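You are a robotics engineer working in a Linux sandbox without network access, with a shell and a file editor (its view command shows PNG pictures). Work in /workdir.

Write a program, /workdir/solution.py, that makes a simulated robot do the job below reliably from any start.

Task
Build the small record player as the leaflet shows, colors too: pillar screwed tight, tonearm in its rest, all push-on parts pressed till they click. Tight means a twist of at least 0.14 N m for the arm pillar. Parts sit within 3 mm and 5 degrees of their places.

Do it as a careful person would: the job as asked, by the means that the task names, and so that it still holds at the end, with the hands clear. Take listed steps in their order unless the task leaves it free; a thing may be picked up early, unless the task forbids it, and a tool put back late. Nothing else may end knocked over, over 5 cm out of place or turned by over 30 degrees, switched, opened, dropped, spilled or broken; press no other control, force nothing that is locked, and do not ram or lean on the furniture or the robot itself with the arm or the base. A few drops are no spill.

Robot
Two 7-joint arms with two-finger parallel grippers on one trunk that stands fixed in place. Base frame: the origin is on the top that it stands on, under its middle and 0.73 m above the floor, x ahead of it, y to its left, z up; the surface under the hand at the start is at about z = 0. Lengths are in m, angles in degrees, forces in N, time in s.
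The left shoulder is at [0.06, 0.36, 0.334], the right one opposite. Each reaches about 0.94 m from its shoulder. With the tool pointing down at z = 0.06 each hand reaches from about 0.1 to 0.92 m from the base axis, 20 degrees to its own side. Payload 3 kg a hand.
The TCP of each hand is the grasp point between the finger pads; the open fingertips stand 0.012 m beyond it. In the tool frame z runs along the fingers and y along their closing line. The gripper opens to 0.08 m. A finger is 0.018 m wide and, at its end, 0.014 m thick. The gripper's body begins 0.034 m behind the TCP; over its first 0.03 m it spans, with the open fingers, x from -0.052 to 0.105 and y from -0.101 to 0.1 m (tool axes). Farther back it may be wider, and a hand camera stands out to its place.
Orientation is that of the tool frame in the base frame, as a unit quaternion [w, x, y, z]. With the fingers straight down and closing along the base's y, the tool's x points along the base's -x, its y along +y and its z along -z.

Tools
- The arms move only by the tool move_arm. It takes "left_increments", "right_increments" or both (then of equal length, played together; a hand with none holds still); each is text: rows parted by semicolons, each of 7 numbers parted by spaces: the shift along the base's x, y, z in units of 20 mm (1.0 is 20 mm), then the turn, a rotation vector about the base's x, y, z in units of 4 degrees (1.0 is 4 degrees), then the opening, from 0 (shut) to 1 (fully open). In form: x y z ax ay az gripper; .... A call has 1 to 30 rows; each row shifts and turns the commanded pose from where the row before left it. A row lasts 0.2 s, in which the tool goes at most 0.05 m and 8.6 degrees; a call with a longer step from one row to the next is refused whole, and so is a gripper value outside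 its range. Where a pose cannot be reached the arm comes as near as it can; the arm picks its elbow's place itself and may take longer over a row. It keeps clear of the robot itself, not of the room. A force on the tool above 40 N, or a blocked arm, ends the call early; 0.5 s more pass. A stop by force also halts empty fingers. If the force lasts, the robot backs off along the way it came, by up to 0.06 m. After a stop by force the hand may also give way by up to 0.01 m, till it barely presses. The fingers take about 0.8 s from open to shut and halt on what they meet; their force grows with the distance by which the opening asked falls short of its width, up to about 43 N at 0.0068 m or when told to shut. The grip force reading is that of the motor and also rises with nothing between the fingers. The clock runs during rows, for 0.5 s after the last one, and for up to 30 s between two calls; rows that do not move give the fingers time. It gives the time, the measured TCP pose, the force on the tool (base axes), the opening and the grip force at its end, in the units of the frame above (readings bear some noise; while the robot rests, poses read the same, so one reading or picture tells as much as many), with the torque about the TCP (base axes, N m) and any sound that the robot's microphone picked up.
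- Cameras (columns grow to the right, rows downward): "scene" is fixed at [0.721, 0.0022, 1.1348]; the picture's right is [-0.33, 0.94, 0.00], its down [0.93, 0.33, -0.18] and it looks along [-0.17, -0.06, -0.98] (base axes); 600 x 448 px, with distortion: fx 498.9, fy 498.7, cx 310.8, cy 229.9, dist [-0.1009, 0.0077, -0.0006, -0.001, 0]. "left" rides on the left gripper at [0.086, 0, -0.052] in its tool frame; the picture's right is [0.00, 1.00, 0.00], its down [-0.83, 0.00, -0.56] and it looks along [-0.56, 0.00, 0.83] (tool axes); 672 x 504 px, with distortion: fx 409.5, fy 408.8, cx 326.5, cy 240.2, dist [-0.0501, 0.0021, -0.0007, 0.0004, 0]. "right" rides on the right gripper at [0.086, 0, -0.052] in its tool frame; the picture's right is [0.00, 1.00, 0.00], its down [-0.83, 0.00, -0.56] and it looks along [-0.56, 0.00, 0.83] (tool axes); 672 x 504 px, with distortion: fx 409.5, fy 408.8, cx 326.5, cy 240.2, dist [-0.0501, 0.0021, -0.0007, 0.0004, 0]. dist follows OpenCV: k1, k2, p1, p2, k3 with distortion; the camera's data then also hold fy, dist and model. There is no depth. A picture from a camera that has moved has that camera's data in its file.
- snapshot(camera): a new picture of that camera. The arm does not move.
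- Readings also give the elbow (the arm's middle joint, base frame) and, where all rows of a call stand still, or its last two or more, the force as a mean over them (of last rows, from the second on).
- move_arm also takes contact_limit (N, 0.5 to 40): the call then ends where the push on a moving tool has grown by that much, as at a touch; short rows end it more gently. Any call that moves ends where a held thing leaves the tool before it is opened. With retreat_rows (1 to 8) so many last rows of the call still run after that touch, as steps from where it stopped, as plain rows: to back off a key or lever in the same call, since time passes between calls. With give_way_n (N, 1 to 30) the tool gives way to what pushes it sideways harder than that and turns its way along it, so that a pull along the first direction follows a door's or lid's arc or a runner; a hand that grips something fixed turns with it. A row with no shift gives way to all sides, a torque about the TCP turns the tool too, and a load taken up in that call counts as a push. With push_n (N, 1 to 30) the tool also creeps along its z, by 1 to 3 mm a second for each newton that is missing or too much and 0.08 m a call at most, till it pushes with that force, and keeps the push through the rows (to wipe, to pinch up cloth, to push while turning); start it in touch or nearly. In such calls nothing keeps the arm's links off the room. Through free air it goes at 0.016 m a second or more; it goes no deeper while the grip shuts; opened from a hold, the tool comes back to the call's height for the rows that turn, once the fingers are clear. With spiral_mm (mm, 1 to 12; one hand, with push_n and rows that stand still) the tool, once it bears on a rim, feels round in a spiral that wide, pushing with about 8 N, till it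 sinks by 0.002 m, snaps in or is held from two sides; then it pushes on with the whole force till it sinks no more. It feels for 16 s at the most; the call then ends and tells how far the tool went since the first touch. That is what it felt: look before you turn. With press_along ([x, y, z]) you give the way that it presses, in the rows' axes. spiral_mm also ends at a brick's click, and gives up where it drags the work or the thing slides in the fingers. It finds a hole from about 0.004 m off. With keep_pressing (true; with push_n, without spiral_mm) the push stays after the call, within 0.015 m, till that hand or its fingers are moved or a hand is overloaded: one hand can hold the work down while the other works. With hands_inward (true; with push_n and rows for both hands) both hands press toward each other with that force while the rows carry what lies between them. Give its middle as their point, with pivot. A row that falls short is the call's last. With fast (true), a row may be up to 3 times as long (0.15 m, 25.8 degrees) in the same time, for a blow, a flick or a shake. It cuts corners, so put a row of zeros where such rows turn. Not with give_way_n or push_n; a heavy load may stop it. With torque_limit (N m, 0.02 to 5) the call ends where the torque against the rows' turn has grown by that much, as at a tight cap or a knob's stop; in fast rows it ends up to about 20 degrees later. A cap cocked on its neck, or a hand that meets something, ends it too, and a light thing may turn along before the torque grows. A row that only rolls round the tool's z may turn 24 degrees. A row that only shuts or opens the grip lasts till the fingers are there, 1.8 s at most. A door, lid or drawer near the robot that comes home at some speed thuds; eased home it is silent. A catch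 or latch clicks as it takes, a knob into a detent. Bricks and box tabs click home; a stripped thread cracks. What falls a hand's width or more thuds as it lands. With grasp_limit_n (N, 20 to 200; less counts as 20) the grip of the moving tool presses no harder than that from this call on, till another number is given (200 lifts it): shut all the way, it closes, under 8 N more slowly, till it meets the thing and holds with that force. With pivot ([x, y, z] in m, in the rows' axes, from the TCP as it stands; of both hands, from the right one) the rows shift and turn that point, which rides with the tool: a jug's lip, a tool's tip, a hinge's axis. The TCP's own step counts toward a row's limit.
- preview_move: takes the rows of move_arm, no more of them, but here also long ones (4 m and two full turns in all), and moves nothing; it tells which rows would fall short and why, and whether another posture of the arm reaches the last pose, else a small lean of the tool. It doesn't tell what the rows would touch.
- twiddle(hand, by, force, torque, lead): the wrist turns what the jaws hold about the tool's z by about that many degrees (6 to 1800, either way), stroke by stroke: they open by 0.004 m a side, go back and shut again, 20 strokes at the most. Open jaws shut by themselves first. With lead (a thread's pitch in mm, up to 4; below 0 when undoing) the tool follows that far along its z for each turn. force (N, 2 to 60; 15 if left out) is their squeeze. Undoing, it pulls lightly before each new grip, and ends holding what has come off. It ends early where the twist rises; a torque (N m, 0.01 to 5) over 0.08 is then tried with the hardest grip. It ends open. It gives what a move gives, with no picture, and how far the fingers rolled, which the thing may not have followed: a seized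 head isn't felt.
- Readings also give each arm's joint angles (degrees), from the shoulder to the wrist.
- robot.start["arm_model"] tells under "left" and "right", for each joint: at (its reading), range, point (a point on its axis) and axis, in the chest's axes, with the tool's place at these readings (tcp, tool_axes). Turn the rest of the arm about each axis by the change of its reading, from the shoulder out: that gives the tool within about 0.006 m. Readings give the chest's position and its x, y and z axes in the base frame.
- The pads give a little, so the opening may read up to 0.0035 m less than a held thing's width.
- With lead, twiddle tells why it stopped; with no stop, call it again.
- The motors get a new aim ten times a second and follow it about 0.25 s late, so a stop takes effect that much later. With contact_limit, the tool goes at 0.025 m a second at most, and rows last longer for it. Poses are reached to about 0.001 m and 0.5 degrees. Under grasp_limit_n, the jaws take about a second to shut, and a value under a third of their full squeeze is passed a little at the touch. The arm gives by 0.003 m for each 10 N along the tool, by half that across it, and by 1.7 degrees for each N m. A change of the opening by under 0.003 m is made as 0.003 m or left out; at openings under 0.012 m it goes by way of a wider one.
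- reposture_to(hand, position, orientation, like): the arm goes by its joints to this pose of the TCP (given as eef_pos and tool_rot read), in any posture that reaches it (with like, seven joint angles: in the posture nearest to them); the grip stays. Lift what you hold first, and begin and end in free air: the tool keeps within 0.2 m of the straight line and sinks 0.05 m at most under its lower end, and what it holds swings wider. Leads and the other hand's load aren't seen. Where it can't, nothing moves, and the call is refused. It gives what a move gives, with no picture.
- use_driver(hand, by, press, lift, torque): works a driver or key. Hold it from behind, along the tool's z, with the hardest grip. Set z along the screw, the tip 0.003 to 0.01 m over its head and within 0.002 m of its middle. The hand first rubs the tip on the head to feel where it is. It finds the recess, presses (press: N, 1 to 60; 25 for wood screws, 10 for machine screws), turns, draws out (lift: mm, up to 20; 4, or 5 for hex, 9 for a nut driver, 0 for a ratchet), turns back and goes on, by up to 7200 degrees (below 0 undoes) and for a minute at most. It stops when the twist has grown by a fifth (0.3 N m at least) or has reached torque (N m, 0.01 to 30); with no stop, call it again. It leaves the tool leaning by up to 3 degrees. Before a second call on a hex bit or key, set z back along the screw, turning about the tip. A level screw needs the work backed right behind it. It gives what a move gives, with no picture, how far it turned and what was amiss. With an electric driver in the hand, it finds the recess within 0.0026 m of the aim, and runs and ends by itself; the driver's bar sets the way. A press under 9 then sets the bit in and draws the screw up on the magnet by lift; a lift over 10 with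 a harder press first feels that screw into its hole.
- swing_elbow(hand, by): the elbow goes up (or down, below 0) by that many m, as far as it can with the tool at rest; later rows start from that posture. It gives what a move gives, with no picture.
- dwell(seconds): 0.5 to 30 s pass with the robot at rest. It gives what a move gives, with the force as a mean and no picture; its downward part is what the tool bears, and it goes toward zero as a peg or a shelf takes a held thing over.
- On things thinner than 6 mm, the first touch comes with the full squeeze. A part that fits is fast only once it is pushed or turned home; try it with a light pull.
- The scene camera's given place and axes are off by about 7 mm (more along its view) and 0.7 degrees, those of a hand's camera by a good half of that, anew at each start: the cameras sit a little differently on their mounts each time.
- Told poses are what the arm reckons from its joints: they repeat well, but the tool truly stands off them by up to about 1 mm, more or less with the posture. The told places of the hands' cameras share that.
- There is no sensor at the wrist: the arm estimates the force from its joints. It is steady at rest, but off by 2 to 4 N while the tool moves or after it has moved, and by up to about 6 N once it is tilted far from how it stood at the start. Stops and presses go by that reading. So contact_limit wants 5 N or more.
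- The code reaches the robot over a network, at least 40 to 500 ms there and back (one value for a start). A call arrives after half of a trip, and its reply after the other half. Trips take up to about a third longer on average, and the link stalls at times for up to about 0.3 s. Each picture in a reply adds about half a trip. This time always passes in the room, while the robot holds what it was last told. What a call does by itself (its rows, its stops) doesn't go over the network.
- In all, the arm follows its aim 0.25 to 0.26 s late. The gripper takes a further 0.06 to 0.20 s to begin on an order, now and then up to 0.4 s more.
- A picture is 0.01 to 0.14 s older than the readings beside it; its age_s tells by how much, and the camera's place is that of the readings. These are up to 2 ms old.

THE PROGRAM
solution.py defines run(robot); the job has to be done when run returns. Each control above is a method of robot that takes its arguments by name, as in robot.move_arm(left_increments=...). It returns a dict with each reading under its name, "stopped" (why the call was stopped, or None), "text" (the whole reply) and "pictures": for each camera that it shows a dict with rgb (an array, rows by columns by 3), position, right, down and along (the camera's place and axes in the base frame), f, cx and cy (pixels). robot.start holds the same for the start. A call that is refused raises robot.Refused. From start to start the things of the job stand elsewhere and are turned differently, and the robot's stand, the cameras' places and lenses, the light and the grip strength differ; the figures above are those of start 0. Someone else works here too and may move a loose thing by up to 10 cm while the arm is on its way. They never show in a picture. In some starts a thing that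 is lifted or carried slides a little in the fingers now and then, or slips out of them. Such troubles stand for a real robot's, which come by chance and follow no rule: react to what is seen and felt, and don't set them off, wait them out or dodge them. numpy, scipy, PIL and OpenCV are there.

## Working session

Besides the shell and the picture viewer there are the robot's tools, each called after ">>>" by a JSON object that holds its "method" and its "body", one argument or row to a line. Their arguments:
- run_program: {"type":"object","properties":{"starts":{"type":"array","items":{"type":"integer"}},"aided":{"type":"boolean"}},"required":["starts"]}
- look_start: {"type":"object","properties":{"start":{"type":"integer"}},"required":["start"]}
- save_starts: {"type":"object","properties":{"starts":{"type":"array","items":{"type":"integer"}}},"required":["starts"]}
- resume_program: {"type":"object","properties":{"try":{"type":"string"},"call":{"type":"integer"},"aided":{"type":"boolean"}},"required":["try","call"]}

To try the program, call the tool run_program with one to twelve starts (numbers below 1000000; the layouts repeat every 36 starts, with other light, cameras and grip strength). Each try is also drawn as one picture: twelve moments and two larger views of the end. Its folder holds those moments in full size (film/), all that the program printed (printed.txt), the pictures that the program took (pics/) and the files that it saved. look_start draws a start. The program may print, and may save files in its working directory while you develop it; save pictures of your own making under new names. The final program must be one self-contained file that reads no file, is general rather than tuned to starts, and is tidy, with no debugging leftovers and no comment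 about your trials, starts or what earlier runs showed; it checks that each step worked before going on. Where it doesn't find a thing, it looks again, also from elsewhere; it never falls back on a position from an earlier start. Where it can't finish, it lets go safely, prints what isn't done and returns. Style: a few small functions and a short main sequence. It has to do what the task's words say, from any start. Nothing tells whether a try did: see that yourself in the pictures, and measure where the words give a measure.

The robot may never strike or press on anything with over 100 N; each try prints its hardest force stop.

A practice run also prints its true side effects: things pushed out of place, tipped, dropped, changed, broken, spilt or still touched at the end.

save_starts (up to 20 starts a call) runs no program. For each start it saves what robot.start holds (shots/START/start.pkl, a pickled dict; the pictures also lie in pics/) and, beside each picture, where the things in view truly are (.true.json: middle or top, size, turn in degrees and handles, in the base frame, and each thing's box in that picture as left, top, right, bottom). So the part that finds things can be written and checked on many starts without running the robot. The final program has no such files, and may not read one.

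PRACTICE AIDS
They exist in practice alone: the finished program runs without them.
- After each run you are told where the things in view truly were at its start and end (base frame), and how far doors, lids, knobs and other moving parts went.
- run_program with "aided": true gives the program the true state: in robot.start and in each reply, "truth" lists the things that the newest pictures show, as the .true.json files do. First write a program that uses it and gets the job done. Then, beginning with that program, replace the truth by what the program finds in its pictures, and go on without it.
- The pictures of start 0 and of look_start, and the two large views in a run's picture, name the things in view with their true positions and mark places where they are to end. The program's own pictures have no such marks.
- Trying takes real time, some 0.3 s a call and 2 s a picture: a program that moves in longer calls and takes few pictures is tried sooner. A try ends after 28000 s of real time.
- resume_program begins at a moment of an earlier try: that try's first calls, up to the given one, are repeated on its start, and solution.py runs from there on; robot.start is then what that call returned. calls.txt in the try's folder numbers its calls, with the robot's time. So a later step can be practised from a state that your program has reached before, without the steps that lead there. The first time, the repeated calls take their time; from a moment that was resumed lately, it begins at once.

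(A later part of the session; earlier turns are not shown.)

>>> {"method": "run_program", "body": {
  "starts": [362,363,364,365,366,367,368,369,370,371]
}}

```text
start 362: the program ran to its end; ended at 1771 s after 869 calls; force stops 0; side effects: none; picture: runs/048_start362/film.png
truly, at the start (base frame, m): idler wheel middle [0.676, -0.381, 0.014], turned 35.0 degrees; bearing bush middle [0.515, -0.237, 0.02], turned -4.0 degrees; player platter middle [0.383, -0.312, 0.031], turned -90.0 degrees; record weight middle [0.584, -0.344, 0.018], turned 33.0 degrees; kit tonearm middle [0.433, 0.24, 0.02], turned -70.0 degrees; counterweight middle [0.459, 0.378, 0.016], turned 162.0 degrees; speaker unit middle [0.384, 0.42, 0.021], turned 22.0 degrees; motor pulley middle [0.557, -0.253, 0.016], turned 9.0 degrees; idler cap middle [0.702, -0.222, 0.014], turned 106.0 degrees; arm pillar middle [0.669, -0.114, 0.023], turned -158.0 degrees; arm rest middle [0.428, 0.34, 0.017], turned -149.0 degrees; pivot cap middle [0.692, 0.27, 0.016], turned 76.0 degrees; speaker grille middle [0.567, 0.405, 0.017], turned 134.0 degrees; ribbed knob middle [0.647, 0.209, 0.019], turned 107.0 degrees; ribbed knob middle [0.695, 0.087, 0.019], turned 82.0 degrees; pate can middle [0.655, -0.465, 0.017], turned 90.0 degrees
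truly, at the end (base frame, m): player platter middle [0.516, -0.072, 0.07], turned -85.0 degrees; record weight middle [0.516, -0.072, 0.101], turned 42.0 degrees; kit tonearm middle [0.504, 0.056, 0.085], turned 90.0 degrees; counterweight middle [0.429, 0.056, 0.088], turned 166.0 degrees; arm pillar middle [0.461, 0.056, 0.073], turned 167.0 degrees; arm rest middle [0.536, 0.056, 0.061], turned 89.0 degrees; pivot cap middle [0.461, 0.056, 0.098], turned 76.0 degrees; speaker grille middle [0.476, 0.125, 0.054], turned 75.0 degrees; ribbed knob middle [0.571, 0.097, 0.055], turned 117.0 degrees; ribbed knob middle [0.571, 0.143, 0.055], turned 109.0 degrees; address label middle [0.41, -0.51, 0.077], turned 90.0 degrees; red shorts middle [0.346, 0.579, 0.034], its own corners (two of the hem, then the upper outer ends) [[0.392, 0.569, 0.001], [0.383, 0.698, 0.001], [0.279, 0.697, 0.005], [0.253, 0.549, 0.002]], the middle of its top edge [0.326, 0.655, 0.001], 18% lying open; label feeder middle [0.384, -0.51, 0.04], turned 90.0 degrees; carton leaflet middle [0.191, -0.83, 0.135], turned 90.0 degrees; small brown carton back top flap middle [0.451, -0.74, 0.013], turned to 0.0 degrees (shut 90.0, open 0.0); treat box middle [0.552, -0.555, 0.018], turned 93.0 degrees
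truly, parts that move: small brown carton back top flap turns from 90 (shut) to 0 (open) degrees: 0 at the start, 0 to 0 on the way, 0 at the end
Trying again: the speaker is not where it was
Trying again: the speaker is not where it was

start 363: the program ran to its end; ended at 1535 s after 789 calls; force stops 0; side effects: none; picture: runs/048_start363/film.png
truly, at the start (base frame, m): idler wheel middle [0.699, -0.377, 0.014], turned -38.0 degrees; bearing bush middle [0.579, -0.263, 0.02], turned -168.0 degrees; player platter middle [0.439, -0.297, 0.031], turned 90.0 degrees; record weight middle [0.705, -0.159, 0.018], turned -90.0 degrees; kit tonearm middle [0.447, 0.222, 0.02], turned 90.0 degrees; counterweight middle [0.323, 0.38, 0.007], turned -109.0 degrees; speaker unit middle [0.503, 0.412, 0.018], turned 174.0 degrees; motor pulley middle [0.645, -0.188, 0.016], turned -65.0 degrees; idler cap middle [0.354, -0.15, 0.014], turned 25.0 degrees; arm pillar middle [0.655, 0.011, 0.023], turned 122.0 degrees; arm rest middle [0.33, 0.31, 0.009], turned 88.0 degrees; pivot cap middle [0.66, 0.223, 0.016], turned -64.0 degrees; speaker grille middle [0.527, 0.314, 0.018], turned -166.0 degrees; ribbed knob middle [0.565, 0.207, 0.019], turned -36.0 degrees; ribbed knob middle [0.332, 0.242, 0.01], turned -20.0 degrees; player plinth middle [0.516, 0.0, 0.058], turned 90.0 degrees
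truly, at the end (base frame, m): player platter middle [0.515, -0.072, 0.07], turned 83.0 degrees; record weight middle [0.515, -0.072, 0.101], turned -87.0 degrees; kit tonearm middle [0.503, 0.056, 0.085], turned 90.0 degrees; counterweight middle [0.428, 0.056, 0.088], turned -84.0 degrees; arm pillar middle [0.46, 0.056, 0.073], turned -7.0 degrees; arm rest middle [0.535, 0.056, 0.061], turned 90.0 degrees; pivot cap middle [0.46, 0.056, 0.098], turned -57.0 degrees; speaker grille middle [0.475, 0.125, 0.054], turned -173.0 degrees; ribbed knob middle [0.57, 0.097, 0.055], turned -27.0 degrees; ribbed knob middle [0.57, 0.143, 0.055], turned -59.0 degrees; address label middle [0.41, -0.51, 0.077], turned 90.0 degrees; red shorts middle [0.346, 0.579, 0.034], its own corners (two of the hem, then the upper outer ends) [[0.392, 0.569, 0.001], [0.383, 0.698, 0.001], [0.279, 0.697, 0.005], [0.253, 0.549, 0.002]], the middle of its top edge [0.326, 0.655, 0.001], 18% lying open; label feeder middle [0.384, -0.51, 0.04], turned 90.0 degrees; carton leaflet middle [0.191, -0.83, 0.135], turned 90.0 degrees; small brown carton right top flap middle [0.455, -0.71, 0.006], turned to -0.0 degrees (shut 90.0, open 0.0); small brown carton back top flap middle [0.451, -0.74, 0.013], turned to 0.0 degrees (shut 90.0, open 0.0)
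truly, parts that move: small brown carton right top flap turns from 90 (shut) to 0 (open) degrees: -0 at the start, -0 to -0 on the way, -0 at the end; small brown carton back top flap turns from 90 (shut) to 0 (open) degrees: 0 at the start, 0 to 0 on the way, 0 at the end

start 364: the program ran to its end; ended at 2006 s after 843 calls; force stops 0; side effects: none; picture: runs/048_start364/film.png
truly, at the start (base frame, m): idler wheel middle [0.673, -0.025, 0.014], turned 16.0 degrees; bearing bush middle [0.642, -0.159, 0.02], turned 8.0 degrees; player platter middle [0.452, -0.276, 0.031], turned 90.0 degrees; record weight middle [0.674, -0.382, 0.018], turned 155.0 degrees; kit tonearm middle [0.449, 0.249, 0.02], turned 91.0 degrees; counterweight middle [0.562, 0.435, 0.007], turned -119.0 degrees; speaker unit middle [0.445, 0.306, 0.022], turned -96.0 degrees; motor pulley middle [0.712, -0.282, 0.016], turned 132.0 degrees; idler cap middle [0.444, -0.411, 0.006], turned -18.0 degrees; arm pillar middle [0.704, 0.325, 0.022], turned -100.0 degrees; arm rest middle [0.355, 0.345, 0.017], turned 104.0 degrees; pivot cap middle [0.631, 0.257, 0.016], turned 44.0 degrees; speaker grille middle [0.491, 0.414, 0.015], turned 37.0 degrees; ribbed knob middle [0.649, 0.132, 0.019], turned 148.0 degrees; ribbed knob middle [0.714, 0.203, 0.019], turned 111.0 degrees; player plinth middle [0.516, 0.0, 0.058], turned 90.0 degrees
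truly, at the end (base frame, m): player platter middle [0.516, -0.072, 0.07], turned 89.0 degrees; record weight middle [0.516, -0.072, 0.101], turned 162.0 degrees; kit tonearm middle [0.504, 0.055, 0.085], turned 89.0 degrees; counterweight middle [0.429, 0.056, 0.088], turned -91.0 degrees; arm pillar middle [0.461, 0.056, 0.073], turned -52.0 degrees; arm rest middle [0.536, 0.056, 0.061], turned 90.0 degrees; pivot cap middle [0.461, 0.056, 0.098], turned 47.0 degrees; speaker grille middle [0.476, 0.125, 0.054], turned -8.0 degrees; ribbed knob middle [0.571, 0.097, 0.055], turned -118.0 degrees; ribbed knob middle [0.571, 0.143, 0.055], turned 117.0 degrees; address label middle [0.41, -0.51, 0.077], turned 90.0 degrees; red shorts middle [0.346, 0.579, 0.034], its own corners (two of the hem, then the upper outer ends) [[0.392, 0.569, 0.001], [0.383, 0.698, 0.001], [0.279, 0.697, 0.005], [0.253, 0.549, 0.002]], the middle of its top edge [0.326, 0.655, 0.001], 18% lying open; label feeder middle [0.384, -0.51, 0.04], turned 90.0 degrees; carton leaflet middle [0.191, -0.83, 0.135], turned 90.0 degrees; small brown carton back top flap middle [0.451, -0.74, 0.013], turned to 0.0 degrees (shut 90.0, open 0.0); treat box middle [0.552, -0.555, 0.018], turned 93.0 degrees
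truly, parts that move: small brown carton back top flap turns from 90 (shut) to 0 (open) degrees: 0 at the start, 0 to 0 on the way, 0 at the end

start 365: the program ran to its end; ended at 1508 s after 814 calls; force stops 1, the hardest at 43 N; side effects: none; picture: runs/048_start365/film.png
truly, at the start (base frame, m): idler wheel middle [0.691, -0.451, 0.014], turned 131.0 degrees; bearing bush middle [0.757, -0.308, 0.02], turned -30.0 degrees; player platter middle [0.489, -0.397, 0.031], turned 90.0 degrees; record weight middle [0.632, -0.383, 0.018], turned -179.0 degrees; kit tonearm middle [0.487, 0.116, 0.02], turned -102.0 degrees; counterweight middle [0.747, 0.264, 0.016], turned 33.0 degrees; speaker unit middle [0.67, 0.319, 0.021], turned -168.0 degrees; motor pulley middle [0.702, -0.331, 0.016], turned 178.0 degrees; idler cap middle [0.626, -0.445, 0.014], turned 107.0 degrees; arm pillar middle [0.706, 0.023, 0.023], turned 152.0 degrees; arm rest middle [0.38, 0.287, 0.008], turned -35.0 degrees; pivot cap middle [0.728, 0.151, 0.016], turned 21.0 degrees; speaker grille middle [0.544, 0.248, 0.018], turned -144.0 degrees; ribbed knob middle [0.689, 0.114, 0.019], turned 42.0 degrees; ribbed knob middle [0.56, 0.171, 0.019], turned 167.0 degrees; small record player leaflet middle [0.255, -0.188, 0.133], turned 91.0 degrees
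truly, at the end (base frame, m): player platter middle [0.566, -0.172, 0.07], turned 88.0 degrees; record weight middle [0.566, -0.172, 0.101], turned 178.0 degrees; kit tonearm middle [0.553, -0.044, 0.085], turned 91.0 degrees; counterweight middle [0.478, -0.045, 0.088], turned 34.0 degrees; arm pillar middle [0.51, -0.044, 0.073], turned 73.0 degrees; arm rest middle [0.585, -0.044, 0.061], turned 90.0 degrees; pivot cap middle [0.51, -0.044, 0.098], turned 22.0 degrees; speaker grille middle [0.525, 0.025, 0.054], turned -150.0 degrees; ribbed knob middle [0.62, -0.003, 0.055], turned -50.0 degrees; ribbed knob middle [0.62, 0.043, 0.055], turned 166.0 degrees; address label middle [0.46, -0.61, 0.077], turned 90.0 degrees; label feeder middle [0.434, -0.61, 0.04], turned 90.0 degrees; red shorts middle [0.396, 0.479, 0.034], its own corners (two of the hem, then the upper outer ends) [[0.442, 0.469, 0.001], [0.433, 0.598, 0.001], [0.329, 0.597, 0.005], [0.303, 0.449, 0.002]], the middle of its top edge [0.376, 0.555, 0.001], 18% lying open; carton leaflet middle [0.241, -0.93, 0.135], turned 90.0 degrees; small brown carton right top flap middle [0.505, -0.81, 0.006], turned to -0.0 degrees (shut 90.0, open 0.0); treat box middle [0.602, -0.655, 0.018], turned 93.0 degrees
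truly, parts that move: small brown carton right top flap turns from 90 (shut) to 0 (open) degrees: -0 at the start, -0 to -0 on the way, -0 at the end
Trying again: the white knob is not where it was

start 366: the program ran to its end; ended at 1626 s after 732 calls; force stops 0; side effects: none; picture: runs/048_start366/film.png
truly, at the start (base frame, m): idler wheel middle [0.719, -0.175, 0.014], turned -88.0 degrees; bearing bush middle [0.733, -0.091, 0.02], turned -150.0 degrees; player platter middle [0.459, -0.274, 0.031], turned 93.0 degrees; record weight middle [0.665, -0.306, 0.018], turned -117.0 degrees; kit tonearm middle [0.497, 0.272, 0.02], turned 90.0 degrees; counterweight middle [0.639, 0.443, 0.016], turned 14.0 degrees; speaker unit middle [0.575, 0.46, 0.019], turned 16.0 degrees; motor pulley middle [0.604, -0.168, 0.016], turned -119.0 degrees; idler cap middle [0.756, -0.05, 0.014], turned -41.0 degrees; arm pillar middle [0.717, 0.306, 0.023], turned 36.0 degrees; arm rest middle [0.652, 0.378, 0.017], turned -174.0 degrees; pivot cap middle [0.76, 0.434, 0.016], turned -157.0 degrees; speaker grille middle [0.37, 0.406, 0.014], turned -42.0 degrees; ribbed knob middle [0.611, 0.25, 0.019], turned 160.0 degrees; ribbed knob middle [0.763, 0.31, 0.019], turned -164.0 degrees; player plinth middle [0.566, 0.05, 0.058], turned 90.0 degrees
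truly, at the end (base frame, m): player platter middle [0.566, -0.022, 0.07], turned 98.0 degrees; record weight middle [0.566, -0.022, 0.101], turned -97.0 degrees; kit tonearm middle [0.554, 0.106, 0.085], turned 90.0 degrees; counterweight middle [0.479, 0.106, 0.088], turned 14.0 degrees; arm pillar middle [0.511, 0.106, 0.073], turned -14.0 degrees; arm rest middle [0.586, 0.106, 0.061], turned -90.0 degrees; pivot cap middle [0.511, 0.106, 0.098], turned -161.0 degrees; speaker grille middle [0.525, 0.175, 0.054], turned -30.0 degrees; ribbed knob middle [0.62, 0.147, 0.055], turned 147.0 degrees; ribbed knob middle [0.62, 0.193, 0.055], turned -168.0 degrees; carton leaflet middle [0.241, -0.78, 0.135], turned 90.0 degrees; red shorts middle [0.396, 0.629, 0.034], its own corners (two of the hem, then the upper outer ends) [[0.442, 0.619, 0.001], [0.433, 0.748, 0.001], [0.329, 0.747, 0.005], [0.303, 0.599, 0.002]], the middle of its top edge [0.376, 0.705, 0.001], 18% lying open; address label middle [0.46, -0.46, 0.077], turned 90.0 degrees; label feeder middle [0.434, -0.46, 0.04], turned 90.0 degrees; small brown carton back top flap middle [0.501, -0.69, 0.013], turned to 0.0 degrees (shut 90.0, open 0.0); small brown carton back wall middle [0.59, -0.69, 0.013], turned to 178.0 degrees (shut 90.0, open 0.0)
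truly, parts that move: small brown carton back top flap turns from 90 (shut) to 0 (open) degrees: 0 at the start, 0 to 0 on the way, 0 at the end; small brown carton back wall turns from 90 (shut) to 0 (open) degrees: 178 at the start, 178 to 178 on the way, 178 at the end

start 367: the program ran to its end; ended at 1331 s after 720 calls; force stops 0; side effects: none; picture: runs/048_start367/film.png
truly, at the start (base frame, m): idler wheel middle [0.658, -0.29, 0.014], turned 90.0 degrees; bearing bush middle [0.366, -0.056, 0.02], turned 37.0 degrees; player platter middle [0.439, -0.297, 0.031], turned 90.0 degrees; record weight middle [0.646, -0.385, 0.018], turned -9.0 degrees; kit tonearm middle [0.447, 0.222, 0.02], turned 90.0 degrees; counterweight middle [0.694, 0.307, 0.016], turned -8.0 degrees; speaker unit middle [0.549, 0.48, 0.013], turned -176.0 degrees; motor pulley middle [0.567, -0.36, 0.016], turned -155.0 degrees; idler cap middle [0.652, -0.124, 0.014], turned -165.0 degrees; arm pillar middle [0.685, 0.115, 0.023], turned 162.0 degrees; arm rest middle [0.416, 0.398, 0.017], turned 147.0 degrees; pivot cap middle [0.666, 0.186, 0.016], turned 137.0 degrees; speaker grille middle [0.696, 0.383, 0.018], turned -179.0 degrees; ribbed knob middle [0.645, 0.084, 0.019], turned -115.0 degrees; ribbed knob middle [0.603, 0.261, 0.019], turned 175.0 degrees; player plinth middle [0.516, 0.0, 0.058], turned 90.0 degrees
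truly, at the end (base frame, m): player platter middle [0.516, -0.072, 0.07], turned 116.0 degrees; record weight middle [0.516, -0.072, 0.101], turned -6.0 degrees; kit tonearm middle [0.503, 0.056, 0.085], turned 90.0 degrees; counterweight middle [0.427, 0.056, 0.088], turned -38.0 degrees; arm pillar middle [0.46, 0.056, 0.073], turned -102.0 degrees; arm rest middle [0.535, 0.056, 0.061], turned -90.0 degrees; pivot cap middle [0.46, 0.056, 0.098], turned 133.0 degrees; speaker grille middle [0.475, 0.125, 0.054], turned 176.0 degrees; ribbed knob middle [0.57, 0.097, 0.055], turned -52.0 degrees; ribbed knob middle [0.57, 0.143, 0.055], turned 179.0 degrees; address label middle [0.41, -0.51, 0.077], turned 90.0 degrees; red shorts middle [0.346, 0.579, 0.034], its own corners (two of the hem, then the upper outer ends) [[0.392, 0.569, 0.001], [0.383, 0.698, 0.001], [0.279, 0.697, 0.005], [0.253, 0.549, 0.002]], the middle of its top edge [0.326, 0.655, 0.001], 18% lying open; label feeder middle [0.384, -0.51, 0.04], turned 90.0 degrees; carton leaflet middle [0.191, -0.83, 0.135], turned 90.0 degrees; small brown carton right top flap middle [0.455, -0.71, 0.006], turned to -0.0 degrees (shut 90.0, open 0.0); small brown carton back top flap middle [0.451, -0.74, 0.013], turned to 0.0 degrees (shut 90.0, open 0.0)
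truly, parts that move: small brown carton right top flap turns from 90 (shut) to 0 (open) degrees: -0 at the start, -0 to -0 on the way, -0 at the end; small brown carton back top flap turns from 90 (shut) to 0 (open) degrees: 0 at the start, 0 to 0 on the way, 0 at the end
Trying again: the platter is not where it was

start 368: the program ran to its end; ended at 1922 s after 900 calls; force stops 0; side effects: none; picture: runs/048_start368/film.png
truly, at the start (base frame, m): idler wheel middle [0.576, -0.183, 0.014], turned -58.0 degrees; bearing bush middle [0.708, 0.019, 0.02], turned -48.0 degrees; player platter middle [0.385, -0.278, 0.031], turned 102.0 degrees; record weight middle [0.565, -0.273, 0.018], turned -92.0 degrees; kit tonearm middle [0.447, 0.272, 0.02], turned 90.0 degrees; counterweight middle [0.645, 0.429, 0.016], turned 133.0 degrees; speaker unit middle [0.64, 0.52, 0.013], turned -100.0 degrees; motor pulley middle [0.724, -0.18, 0.007], turned -2.0 degrees; idler cap middle [0.656, -0.078, 0.014], turned -18.0 degrees; arm pillar middle [0.676, 0.179, 0.023], turned 159.0 degrees; arm rest middle [0.367, 0.381, 0.017], turned -1.0 degrees; pivot cap middle [0.366, 0.333, 0.016], turned 173.0 degrees; speaker grille middle [0.481, 0.425, 0.018], turned -134.0 degrees; ribbed knob middle [0.632, 0.265, 0.019], turned 170.0 degrees; ribbed knob middle [0.645, 0.335, 0.019], turned -85.0 degrees; pate can middle [0.655, -0.415, 0.017], turned 90.0 degrees
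truly, at the end (base frame, m): player platter middle [0.515, -0.022, 0.07], turned 106.0 degrees; record weight middle [0.516, -0.022, 0.101], turned -103.0 degrees; kit tonearm middle [0.503, 0.106, 0.085], turned 90.0 degrees; counterweight middle [0.427, 0.106, 0.088], turned 137.0 degrees; arm pillar middle [0.46, 0.106, 0.073], turned -40.0 degrees; arm rest middle [0.535, 0.106, 0.061], turned -90.0 degrees; pivot cap middle [0.46, 0.106, 0.098], turned -132.0 degrees; speaker grille middle [0.475, 0.175, 0.054], turned -141.0 degrees; ribbed knob middle [0.57, 0.147, 0.055], turned 168.0 degrees; ribbed knob middle [0.57, 0.193, 0.055], turned -90.0 degrees; red shorts middle [0.346, 0.629, 0.034], its own corners (two of the hem, then the upper outer ends) [[0.392, 0.619, 0.001], [0.383, 0.748, 0.001], [0.279, 0.747, 0.005], [0.253, 0.599, 0.002]], the middle of its top edge [0.326, 0.705, 0.001], 18% lying open; address label middle [0.41, -0.46, 0.077], turned 90.0 degrees; carton leaflet middle [0.191, -0.78, 0.135], turned 90.0 degrees; label feeder middle [0.384, -0.46, 0.04], turned 90.0 degrees; small brown carton back top flap middle [0.451, -0.69, 0.013], turned to 0.0 degrees (shut 90.0, open 0.0); small brown carton back wall middle [0.54, -0.69, 0.013], turned to 178.0 degrees (shut 90.0, open 0.0)
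truly, parts that move: small brown carton back top flap turns from 90 (shut) to 0 (open) degrees: 0 at the start, 0 to 0 on the way, 0 at the end; small brown carton back wall turns from 90 (shut) to 0 (open) degrees: 178 at the start, 178 to 178 on the way, 178 at the end
Trying again: the left arm did not get where it was sent: stopped (left hand): the held thing left the tool; the commanded pose is now the measured one
Trying again: the right arm did not get where it was sent: stopped (right hand): the held thing left the tool; the commanded pose is now the measured one

start 369: the program ran to its end; ended at 2174 s after 1046 calls; force stops 0; side effects: none; picture: runs/048_start369/film.png
truly, at the start (base frame, m): idler wheel middle [0.674, -0.137, 0.014], turned -128.0 degrees; bearing bush middle [0.651, -0.208, 0.02], turned 67.0 degrees; player platter middle [0.439, -0.297, 0.031], turned 90.0 degrees; record weight middle [0.645, -0.36, 0.018], turned 172.0 degrees; kit tonearm middle [0.447, 0.222, 0.02], turned 90.0 degrees; counterweight middle [0.686, 0.385, 0.016], turned -78.0 degrees; speaker unit middle [0.599, 0.464, 0.013], turned 66.0 degrees; motor pulley middle [0.569, -0.398, 0.016], turned 163.0 degrees; idler cap middle [0.659, -0.28, 0.014], turned 54.0 degrees; arm pillar middle [0.676, -0.002, 0.023], turned -104.0 degrees; arm rest middle [0.598, 0.329, 0.017], turned 6.0 degrees; pivot cap middle [0.435, 0.285, 0.016], turned -30.0 degrees; speaker grille middle [0.328, 0.292, 0.015], turned -27.0 degrees; ribbed knob middle [0.641, 0.222, 0.019], turned -73.0 degrees; ribbed knob middle [0.684, 0.278, 0.019], turned -6.0 degrees; player plinth middle [0.516, 0.0, 0.058], turned 90.0 degrees
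truly, at the end (base frame, m): player platter middle [0.516, -0.072, 0.07], turned 98.0 degrees; record weight middle [0.516, -0.072, 0.101], turned -152.0 degrees; kit tonearm middle [0.504, 0.056, 0.085], turned 91.0 degrees; counterweight middle [0.429, 0.055, 0.088], turned -73.0 degrees; arm pillar middle [0.461, 0.056, 0.073], turned -11.0 degrees; arm rest middle [0.536, 0.056, 0.061], turned -89.0 degrees; pivot cap middle [0.461, 0.056, 0.098], turned -26.0 degrees; speaker grille middle [0.476, 0.125, 0.054], turned 153.0 degrees; ribbed knob middle [0.571, 0.097, 0.055], turned -65.0 degrees; ribbed knob middle [0.571, 0.143, 0.055], turned 0.0 degrees; address label middle [0.41, -0.51, 0.077], turned 90.0 degrees; red shorts middle [0.346, 0.579, 0.034], its own corners (two of the hem, then the upper outer ends) [[0.392, 0.569, 0.001], [0.383, 0.698, 0.001], [0.279, 0.697, 0.005], [0.253, 0.549, 0.002]], the middle of its top edge [0.326, 0.655, 0.001], 18% lying open; label feeder middle [0.384, -0.51, 0.04], turned 90.0 degrees; carton leaflet middle [0.191, -0.83, 0.135], turned 90.0 degrees; small brown carton back top flap middle [0.451, -0.74, 0.013], turned to 0.0 degrees (shut 90.0, open 0.0); treat box middle [0.552, -0.555, 0.018], turned 93.0 degrees
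truly, parts that move: small brown carton back top flap turns from 90 (shut) to 0 (open) degrees: 0 at the start, 0 to 0 on the way, 0 at the end
Trying again: the right arm did not get where it was sent: stopped in row 4 (right hand): the held thing left the tool; the commanded pose is now the measured one
Trying again: the right arm did not get where it was sent: stopped (right hand): the held thing left the tool; the commanded pose is now the measured one
Trying again: the arm rest is not where it was
Trying again: the left arm did not get where it was sent: stopped in row 11 (left hand): the held thing left the tool; the commanded pose is now the measured one

start 370: the program ran to its end; ended at 1510 s after 747 calls; force stops 0; side effects: none; picture: runs/048_start370/film.png
truly, at the start (base frame, m): idler wheel middle [0.665, 0.043, 0.014], turned -94.0 degrees; bearing bush middle [0.53, -0.362, 0.012], turned 143.0 degrees; player platter middle [0.439, -0.247, 0.031], turned 90.0 degrees; record weight middle [0.661, -0.243, 0.018], turned -107.0 degrees; kit tonearm middle [0.704, 0.198, 0.02], turned 7.0 degrees; counterweight middle [0.632, 0.365, 0.016], turned -91.0 degrees; speaker unit middle [0.662, 0.426, 0.022], turned 143.0 degrees; motor pulley middle [0.677, -0.067, 0.016], turned 102.0 degrees; idler cap middle [0.378, -0.034, 0.014], turned -78.0 degrees; arm pillar middle [0.449, 0.334, 0.023], turned 81.0 degrees; arm rest middle [0.372, 0.4, 0.017], turned -62.0 degrees; pivot cap middle [0.393, 0.336, 0.016], turned 22.0 degrees; speaker grille middle [0.506, 0.409, 0.018], turned 7.0 degrees; ribbed knob middle [0.57, 0.292, 0.019], turned -13.0 degrees; ribbed knob middle [0.349, 0.317, 0.019], turned 125.0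 degrees; player plinth middle [0.516, 0.05, 0.058], turned 90.0 degrees
truly, at the end (base frame, m): player platter middle [0.516, -0.022, 0.07], turned 96.0 degrees; record weight middle [0.516, -0.022, 0.101], turned -105.0 degrees; kit tonearm middle [0.504, 0.106, 0.085], turned 91.0 degrees; counterweight middle [0.429, 0.104, 0.088], turned -96.0 degrees; arm pillar middle [0.461, 0.106, 0.073], turned -120.0 degrees; arm rest middle [0.536, 0.106, 0.061], turned 90.0 degrees; pivot cap middle [0.461, 0.106, 0.098], turned 66.0 degrees; speaker grille middle [0.476, 0.175, 0.054], turned 15.0 degrees; ribbed knob middle [0.571, 0.147, 0.055], turned -11.0 degrees; ribbed knob middle [0.571, 0.193, 0.055], turned 124.0 degrees; red shorts middle [0.346, 0.629, 0.034], its own corners (two of the hem, then the upper outer ends) [[0.392, 0.619, 0.001], [0.383, 0.748, 0.001], [0.279, 0.747, 0.005], [0.253, 0.599, 0.002]], the middle of its top edge [0.326, 0.705, 0.001], 18% lying open; address label middle [0.41, -0.46, 0.077], turned 90.0 degrees; carton leaflet middle [0.191, -0.78, 0.135], turned 90.0 degrees; label feeder middle [0.384, -0.46, 0.04], turned 90.0 degrees; small brown carton back top flap middle [0.451, -0.69, 0.013], turned to 0.0 degrees (shut 90.0, open 0.0); small brown carton right top flap middle [0.455, -0.66, 0.006], turned to -0.0 degrees (shut 90.0, open 0.0)
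truly, parts that move: small brown carton back top flap turns from 90 (shut) to 0 (open) degrees: 0 at the start, 0 to 0 on the way, 0 at the end; small brown carton right top flap turns from 90 (shut) to 0 (open) degrees: -0 at the start, -0 to -0 on the way, -0 at the end

start 371: the program ran to its end; ended at 1762 s after 776 calls; force stops 0; side effects: none; picture: runs/048_start371/film.png
truly, at the start (base frame, m): idler wheel middle [0.706, -0.18, 0.014], turned -35.0 degrees; bearing bush middle [0.666, -0.259, 0.02], turned 96.0 degrees; player platter middle [0.439, -0.297, 0.031], turned 90.0 degrees; record weight middle [0.593, -0.267, 0.018], turned -168.0 degrees; kit tonearm middle [0.447, 0.222, 0.02], turned 90.0 degrees; counterweight middle [0.627, 0.339, 0.016], turned 78.0 degrees; speaker unit middle [0.573, 0.441, 0.013], turned 126.0 degrees; motor pulley middle [0.693, -0.051, 0.016], turned -124.0 degrees; idler cap middle [0.671, -0.365, 0.014], turned 161.0 degrees; arm pillar middle [0.39, 0.274, 0.023], turned 127.0 degrees; arm rest middle [0.466, 0.393, 0.017], turned -86.0 degrees; pivot cap middle [0.703, 0.245, 0.016], turned 1.0 degrees; speaker grille middle [0.468, 0.314, 0.018], turned 0.0 degrees; ribbed knob middle [0.577, 0.225, 0.019], turned -87.0 degrees; ribbed knob middle [0.681, 0.157, 0.019], turned 167.0 degrees; player plinth middle [0.516, 0.0, 0.058], turned 90.0 degrees
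truly, at the end (base frame, m): player platter middle [0.514, -0.071, 0.07], turned 93.0 degrees; record weight middle [0.515, -0.07, 0.101], turned -172.0 degrees; kit tonearm middle [0.502, 0.058, 0.085], turned 91.0 degrees; counterweight middle [0.427, 0.056, 0.088], turned 76.0 degrees; arm pillar middle [0.459, 0.057, 0.073], turned -22.0 degrees; arm rest middle [0.534, 0.058, 0.061], turned -89.0 degrees; pivot cap middle [0.459, 0.057, 0.098], turned 4.0 degrees; speaker grille middle [0.474, 0.127, 0.054], turned -50.0 degrees; ribbed knob middle [0.569, 0.099, 0.055], turned -94.0 degrees; ribbed knob middle [0.569, 0.145, 0.055], turned -178.0 degrees; address label middle [0.41, -0.51, 0.077], turned 90.0 degrees; red shorts middle [0.346, 0.579, 0.034], its own corners (two of the hem, then the upper outer ends) [[0.392, 0.569, 0.001], [0.383, 0.698, 0.001], [0.279, 0.697, 0.005], [0.253, 0.549, 0.002]], the middle of its top edge [0.326, 0.655, 0.001], 18% lying open; label feeder middle [0.384, -0.51, 0.04], turned 90.0 degrees; carton leaflet middle [0.191, -0.83, 0.135], turned 90.0 degrees; small brown carton right top flap middle [0.455, -0.71, 0.006], turned to -0.0 degrees (shut 90.0, open 0.0); small brown carton back top flap middle [0.451, -0.74, 0.013], turned to 0.0 degrees (shut 90.0, open 0.0)
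truly, parts that move: small brown carton right top flap turns from 90 (shut) to 0 (open) degrees: -0 at the start, -0 to -0 on the way, -0 at the end; small brown carton back top flap turns from 90 (shut) to 0 (open) degrees: 0 at the start, 0 to 0 on the way, 0 at the end
Trying again: the motor pulley is not where it was
```

```bash
cd /workdir; cmp solution.py final_v8.py && echo same; cat t_end.py; export OMP_NUM_THREADS=1 OPENBLAS_NUM_THREADS=1; python t_end.py 048; ls runs/048_start362 | head; ls runs/048_start362/pics | wc -l
```

```text
same
import glob,os,cv2,numpy as np,sys
tiles=[]
for d in sorted(glob.glob('runs/%s_start*'%sys.argv[1])):
    fs=sorted((f for f in glob.glob(d+'/pics/*.png') if 'scene' not in f),key=lambda f:int(os.path.basename(f).split('_')[0]))
    im=cv2.resize(cv2.imread(fs[-2]),(400,300),interpolation=cv2.INTER_AREA); cv2.putText(im,d[-3:],(5,22),0,0.7,(0,0,255),2); tiles.append(im)
tiles+=[tiles[0]*0]*(-len(tiles)%4)
cv2.imwrite('tmp/ends.png',np.vstack([np.hstack(tiles[k:k+4]) for k in range(0,len(tiles),4)]))
calls.txt
film
film.png
pics
printed.txt
solution.py
548
```

View /workdir/tmp/ends.png

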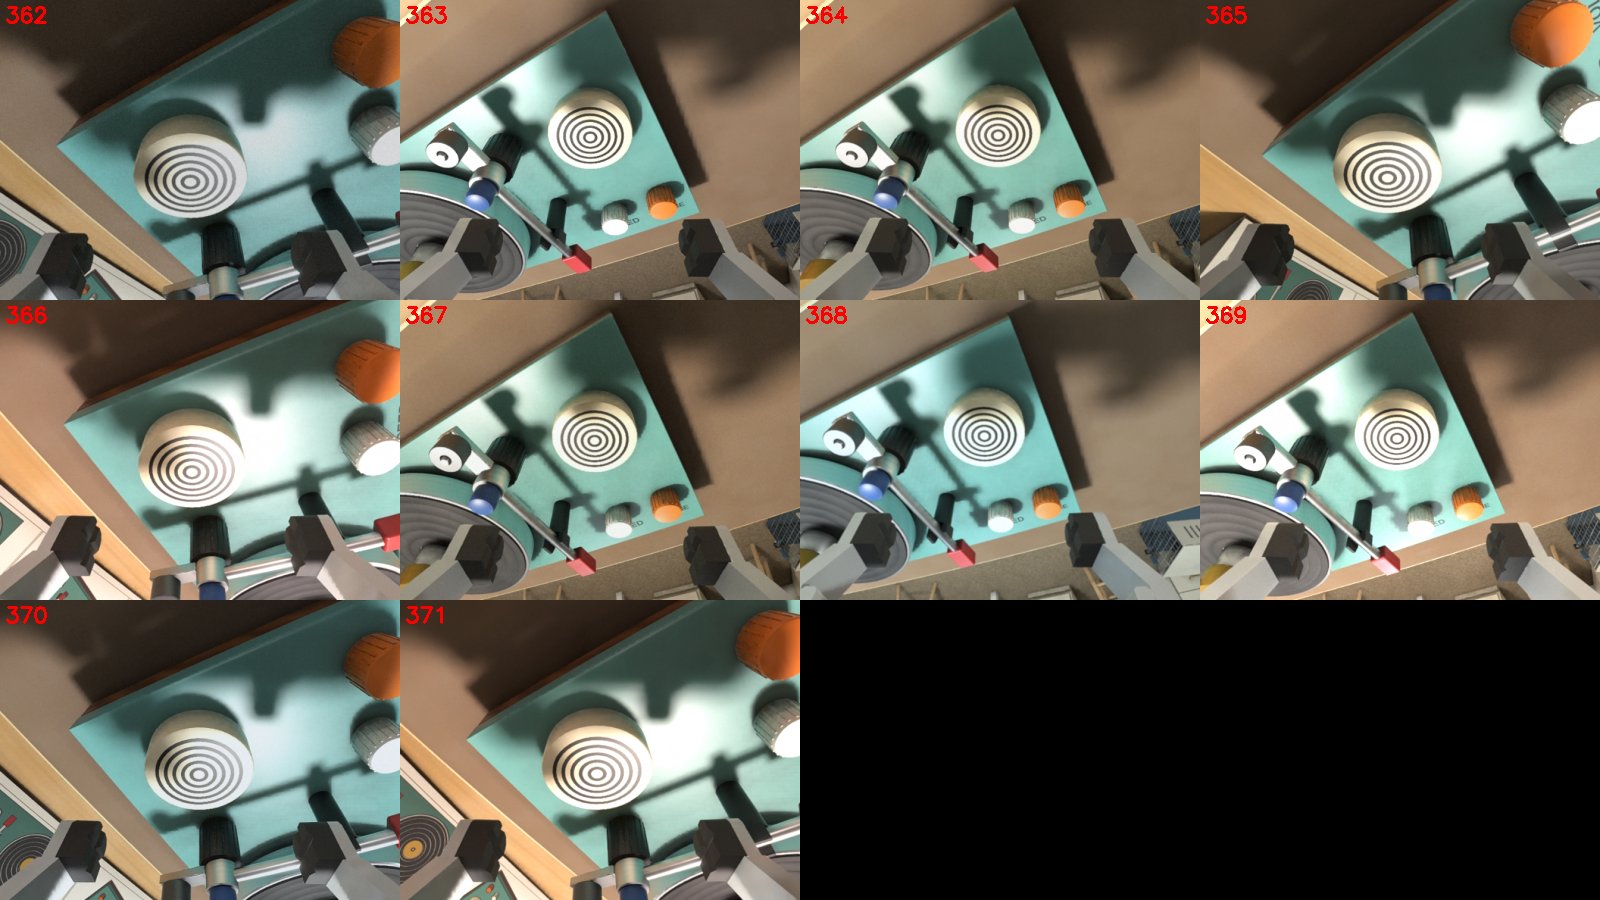

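View /workdir/runs/048_start371/film.png

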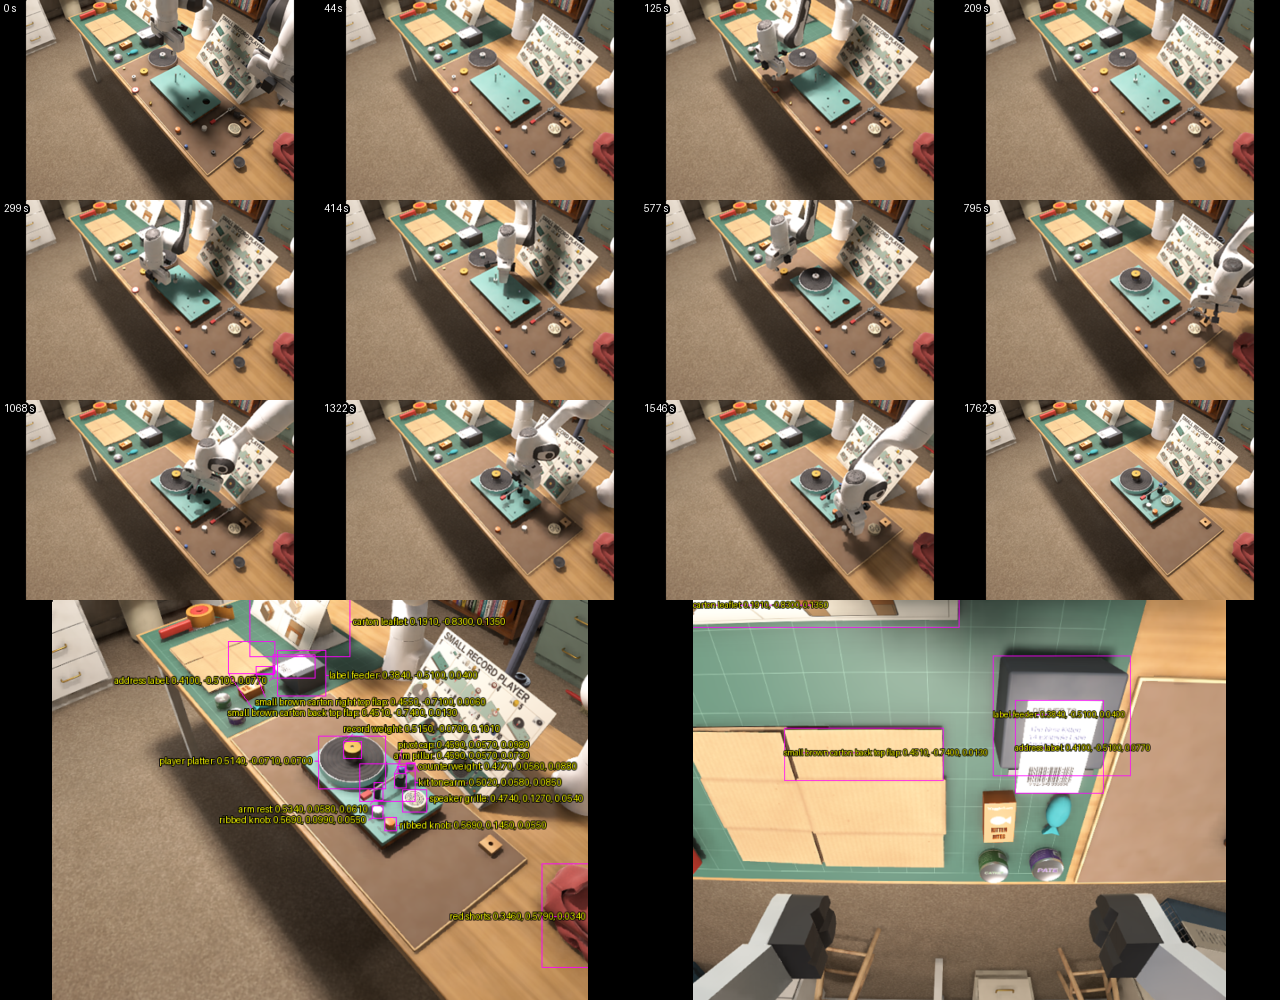

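```bash
cd /workdir && sed -n '300,303p' runs/048_start365/calls.txt | cut -c1-200; for d in runs/048_start*; do echo "$d snaps $(grep -c -i -E 'snap\b|click' $d/calls.txt) twiddles $(grep -c twiddle $d/calls.txt) unconfirmed $(grep -c -E 'Not confirmed|Not done|Stopped' $d/printed.txt)"; done; grep -n -E "#|open\(|pickle|truth|start[0-9]|import " solution.py; sed -n 1,22p solution.py
```

```text
300 513.3 s reposture_to
301 513.4 s snapshot
302 516.4 s reposture_to
303 516.5 s snapshot
runs/048_start362 snaps 0 twiddles 2 unconfirmed 0
runs/048_start363 snaps 0 twiddles 1 unconfirmed 0
runs/048_start364 snaps 0 twiddles 1 unconfirmed 0
runs/048_start365 snaps 0 twiddles 1 unconfirmed 0
runs/048_start366 snaps 0 twiddles 1 unconfirmed 0
runs/048_start367 snaps 0 twiddles 2 unconfirmed 0
runs/048_start368 snaps 0 twiddles 2 unconfirmed 0
runs/048_start369 snaps 0 twiddles 2 unconfirmed 0
runs/048_start370 snaps 0 twiddles 1 unconfirmed 0
runs/048_start371 snaps 0 twiddles 1 unconfirmed 0
2:import collections
3:import itertools
4:import re
6:import cv2
7:import numpy as np
8:from numpy.linalg import inv, norm
9:from scipy.spatial import ConvexHull
10:from scipy.spatial.transform import Rotation
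17:# ---------------------------------------------------------------- frames and shapes
127:# ---------------------------------------------------------------- the kit and the gripper
203:# ---------------------------------------------------------------- pictures
205:# Each material from shade to glare, as log(red / green), log(blue / green) and log brightness against the board,
206:# and how much it spreads about that line.
383:# ---------------------------------------------------------------- what the hands must keep off
432:# ---------------------------------------------------------------- arms
619:# ---------------------------------------------------------------- finding things
854:# ---------------------------------------------------------------- the work place
986:# ---------------------------------------------------------------- choosing a grasp
1153:# ---------------------------------------------------------------- handling a part
"""Builds the small record player of the leaflet.  Lengths are in mm, angles in degrees, poses are 4 x 4 frames."""
import collections
import itertools
import re

import cv2
import numpy as np
from numpy.linalg import inv, norm
from scipy.spatial import ConvexHull
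from scipy.spatial.transform import Rotation

cv2.setNumThreads(1)
RANDOM = np.random.default_rng(0)
UP = np.array([0.0, 0.0, 1.0])


# ---------------------------------------------------------------- frames and shapes

def frame(place=(0, 0, 0), turn=(0, 0, 0)):
    result = np.eye(4)
    result[:3, :3] = cv2.Rodrigues(np.radians(np.array(turn, float)))[0]
    result[:3, 3] = place
```

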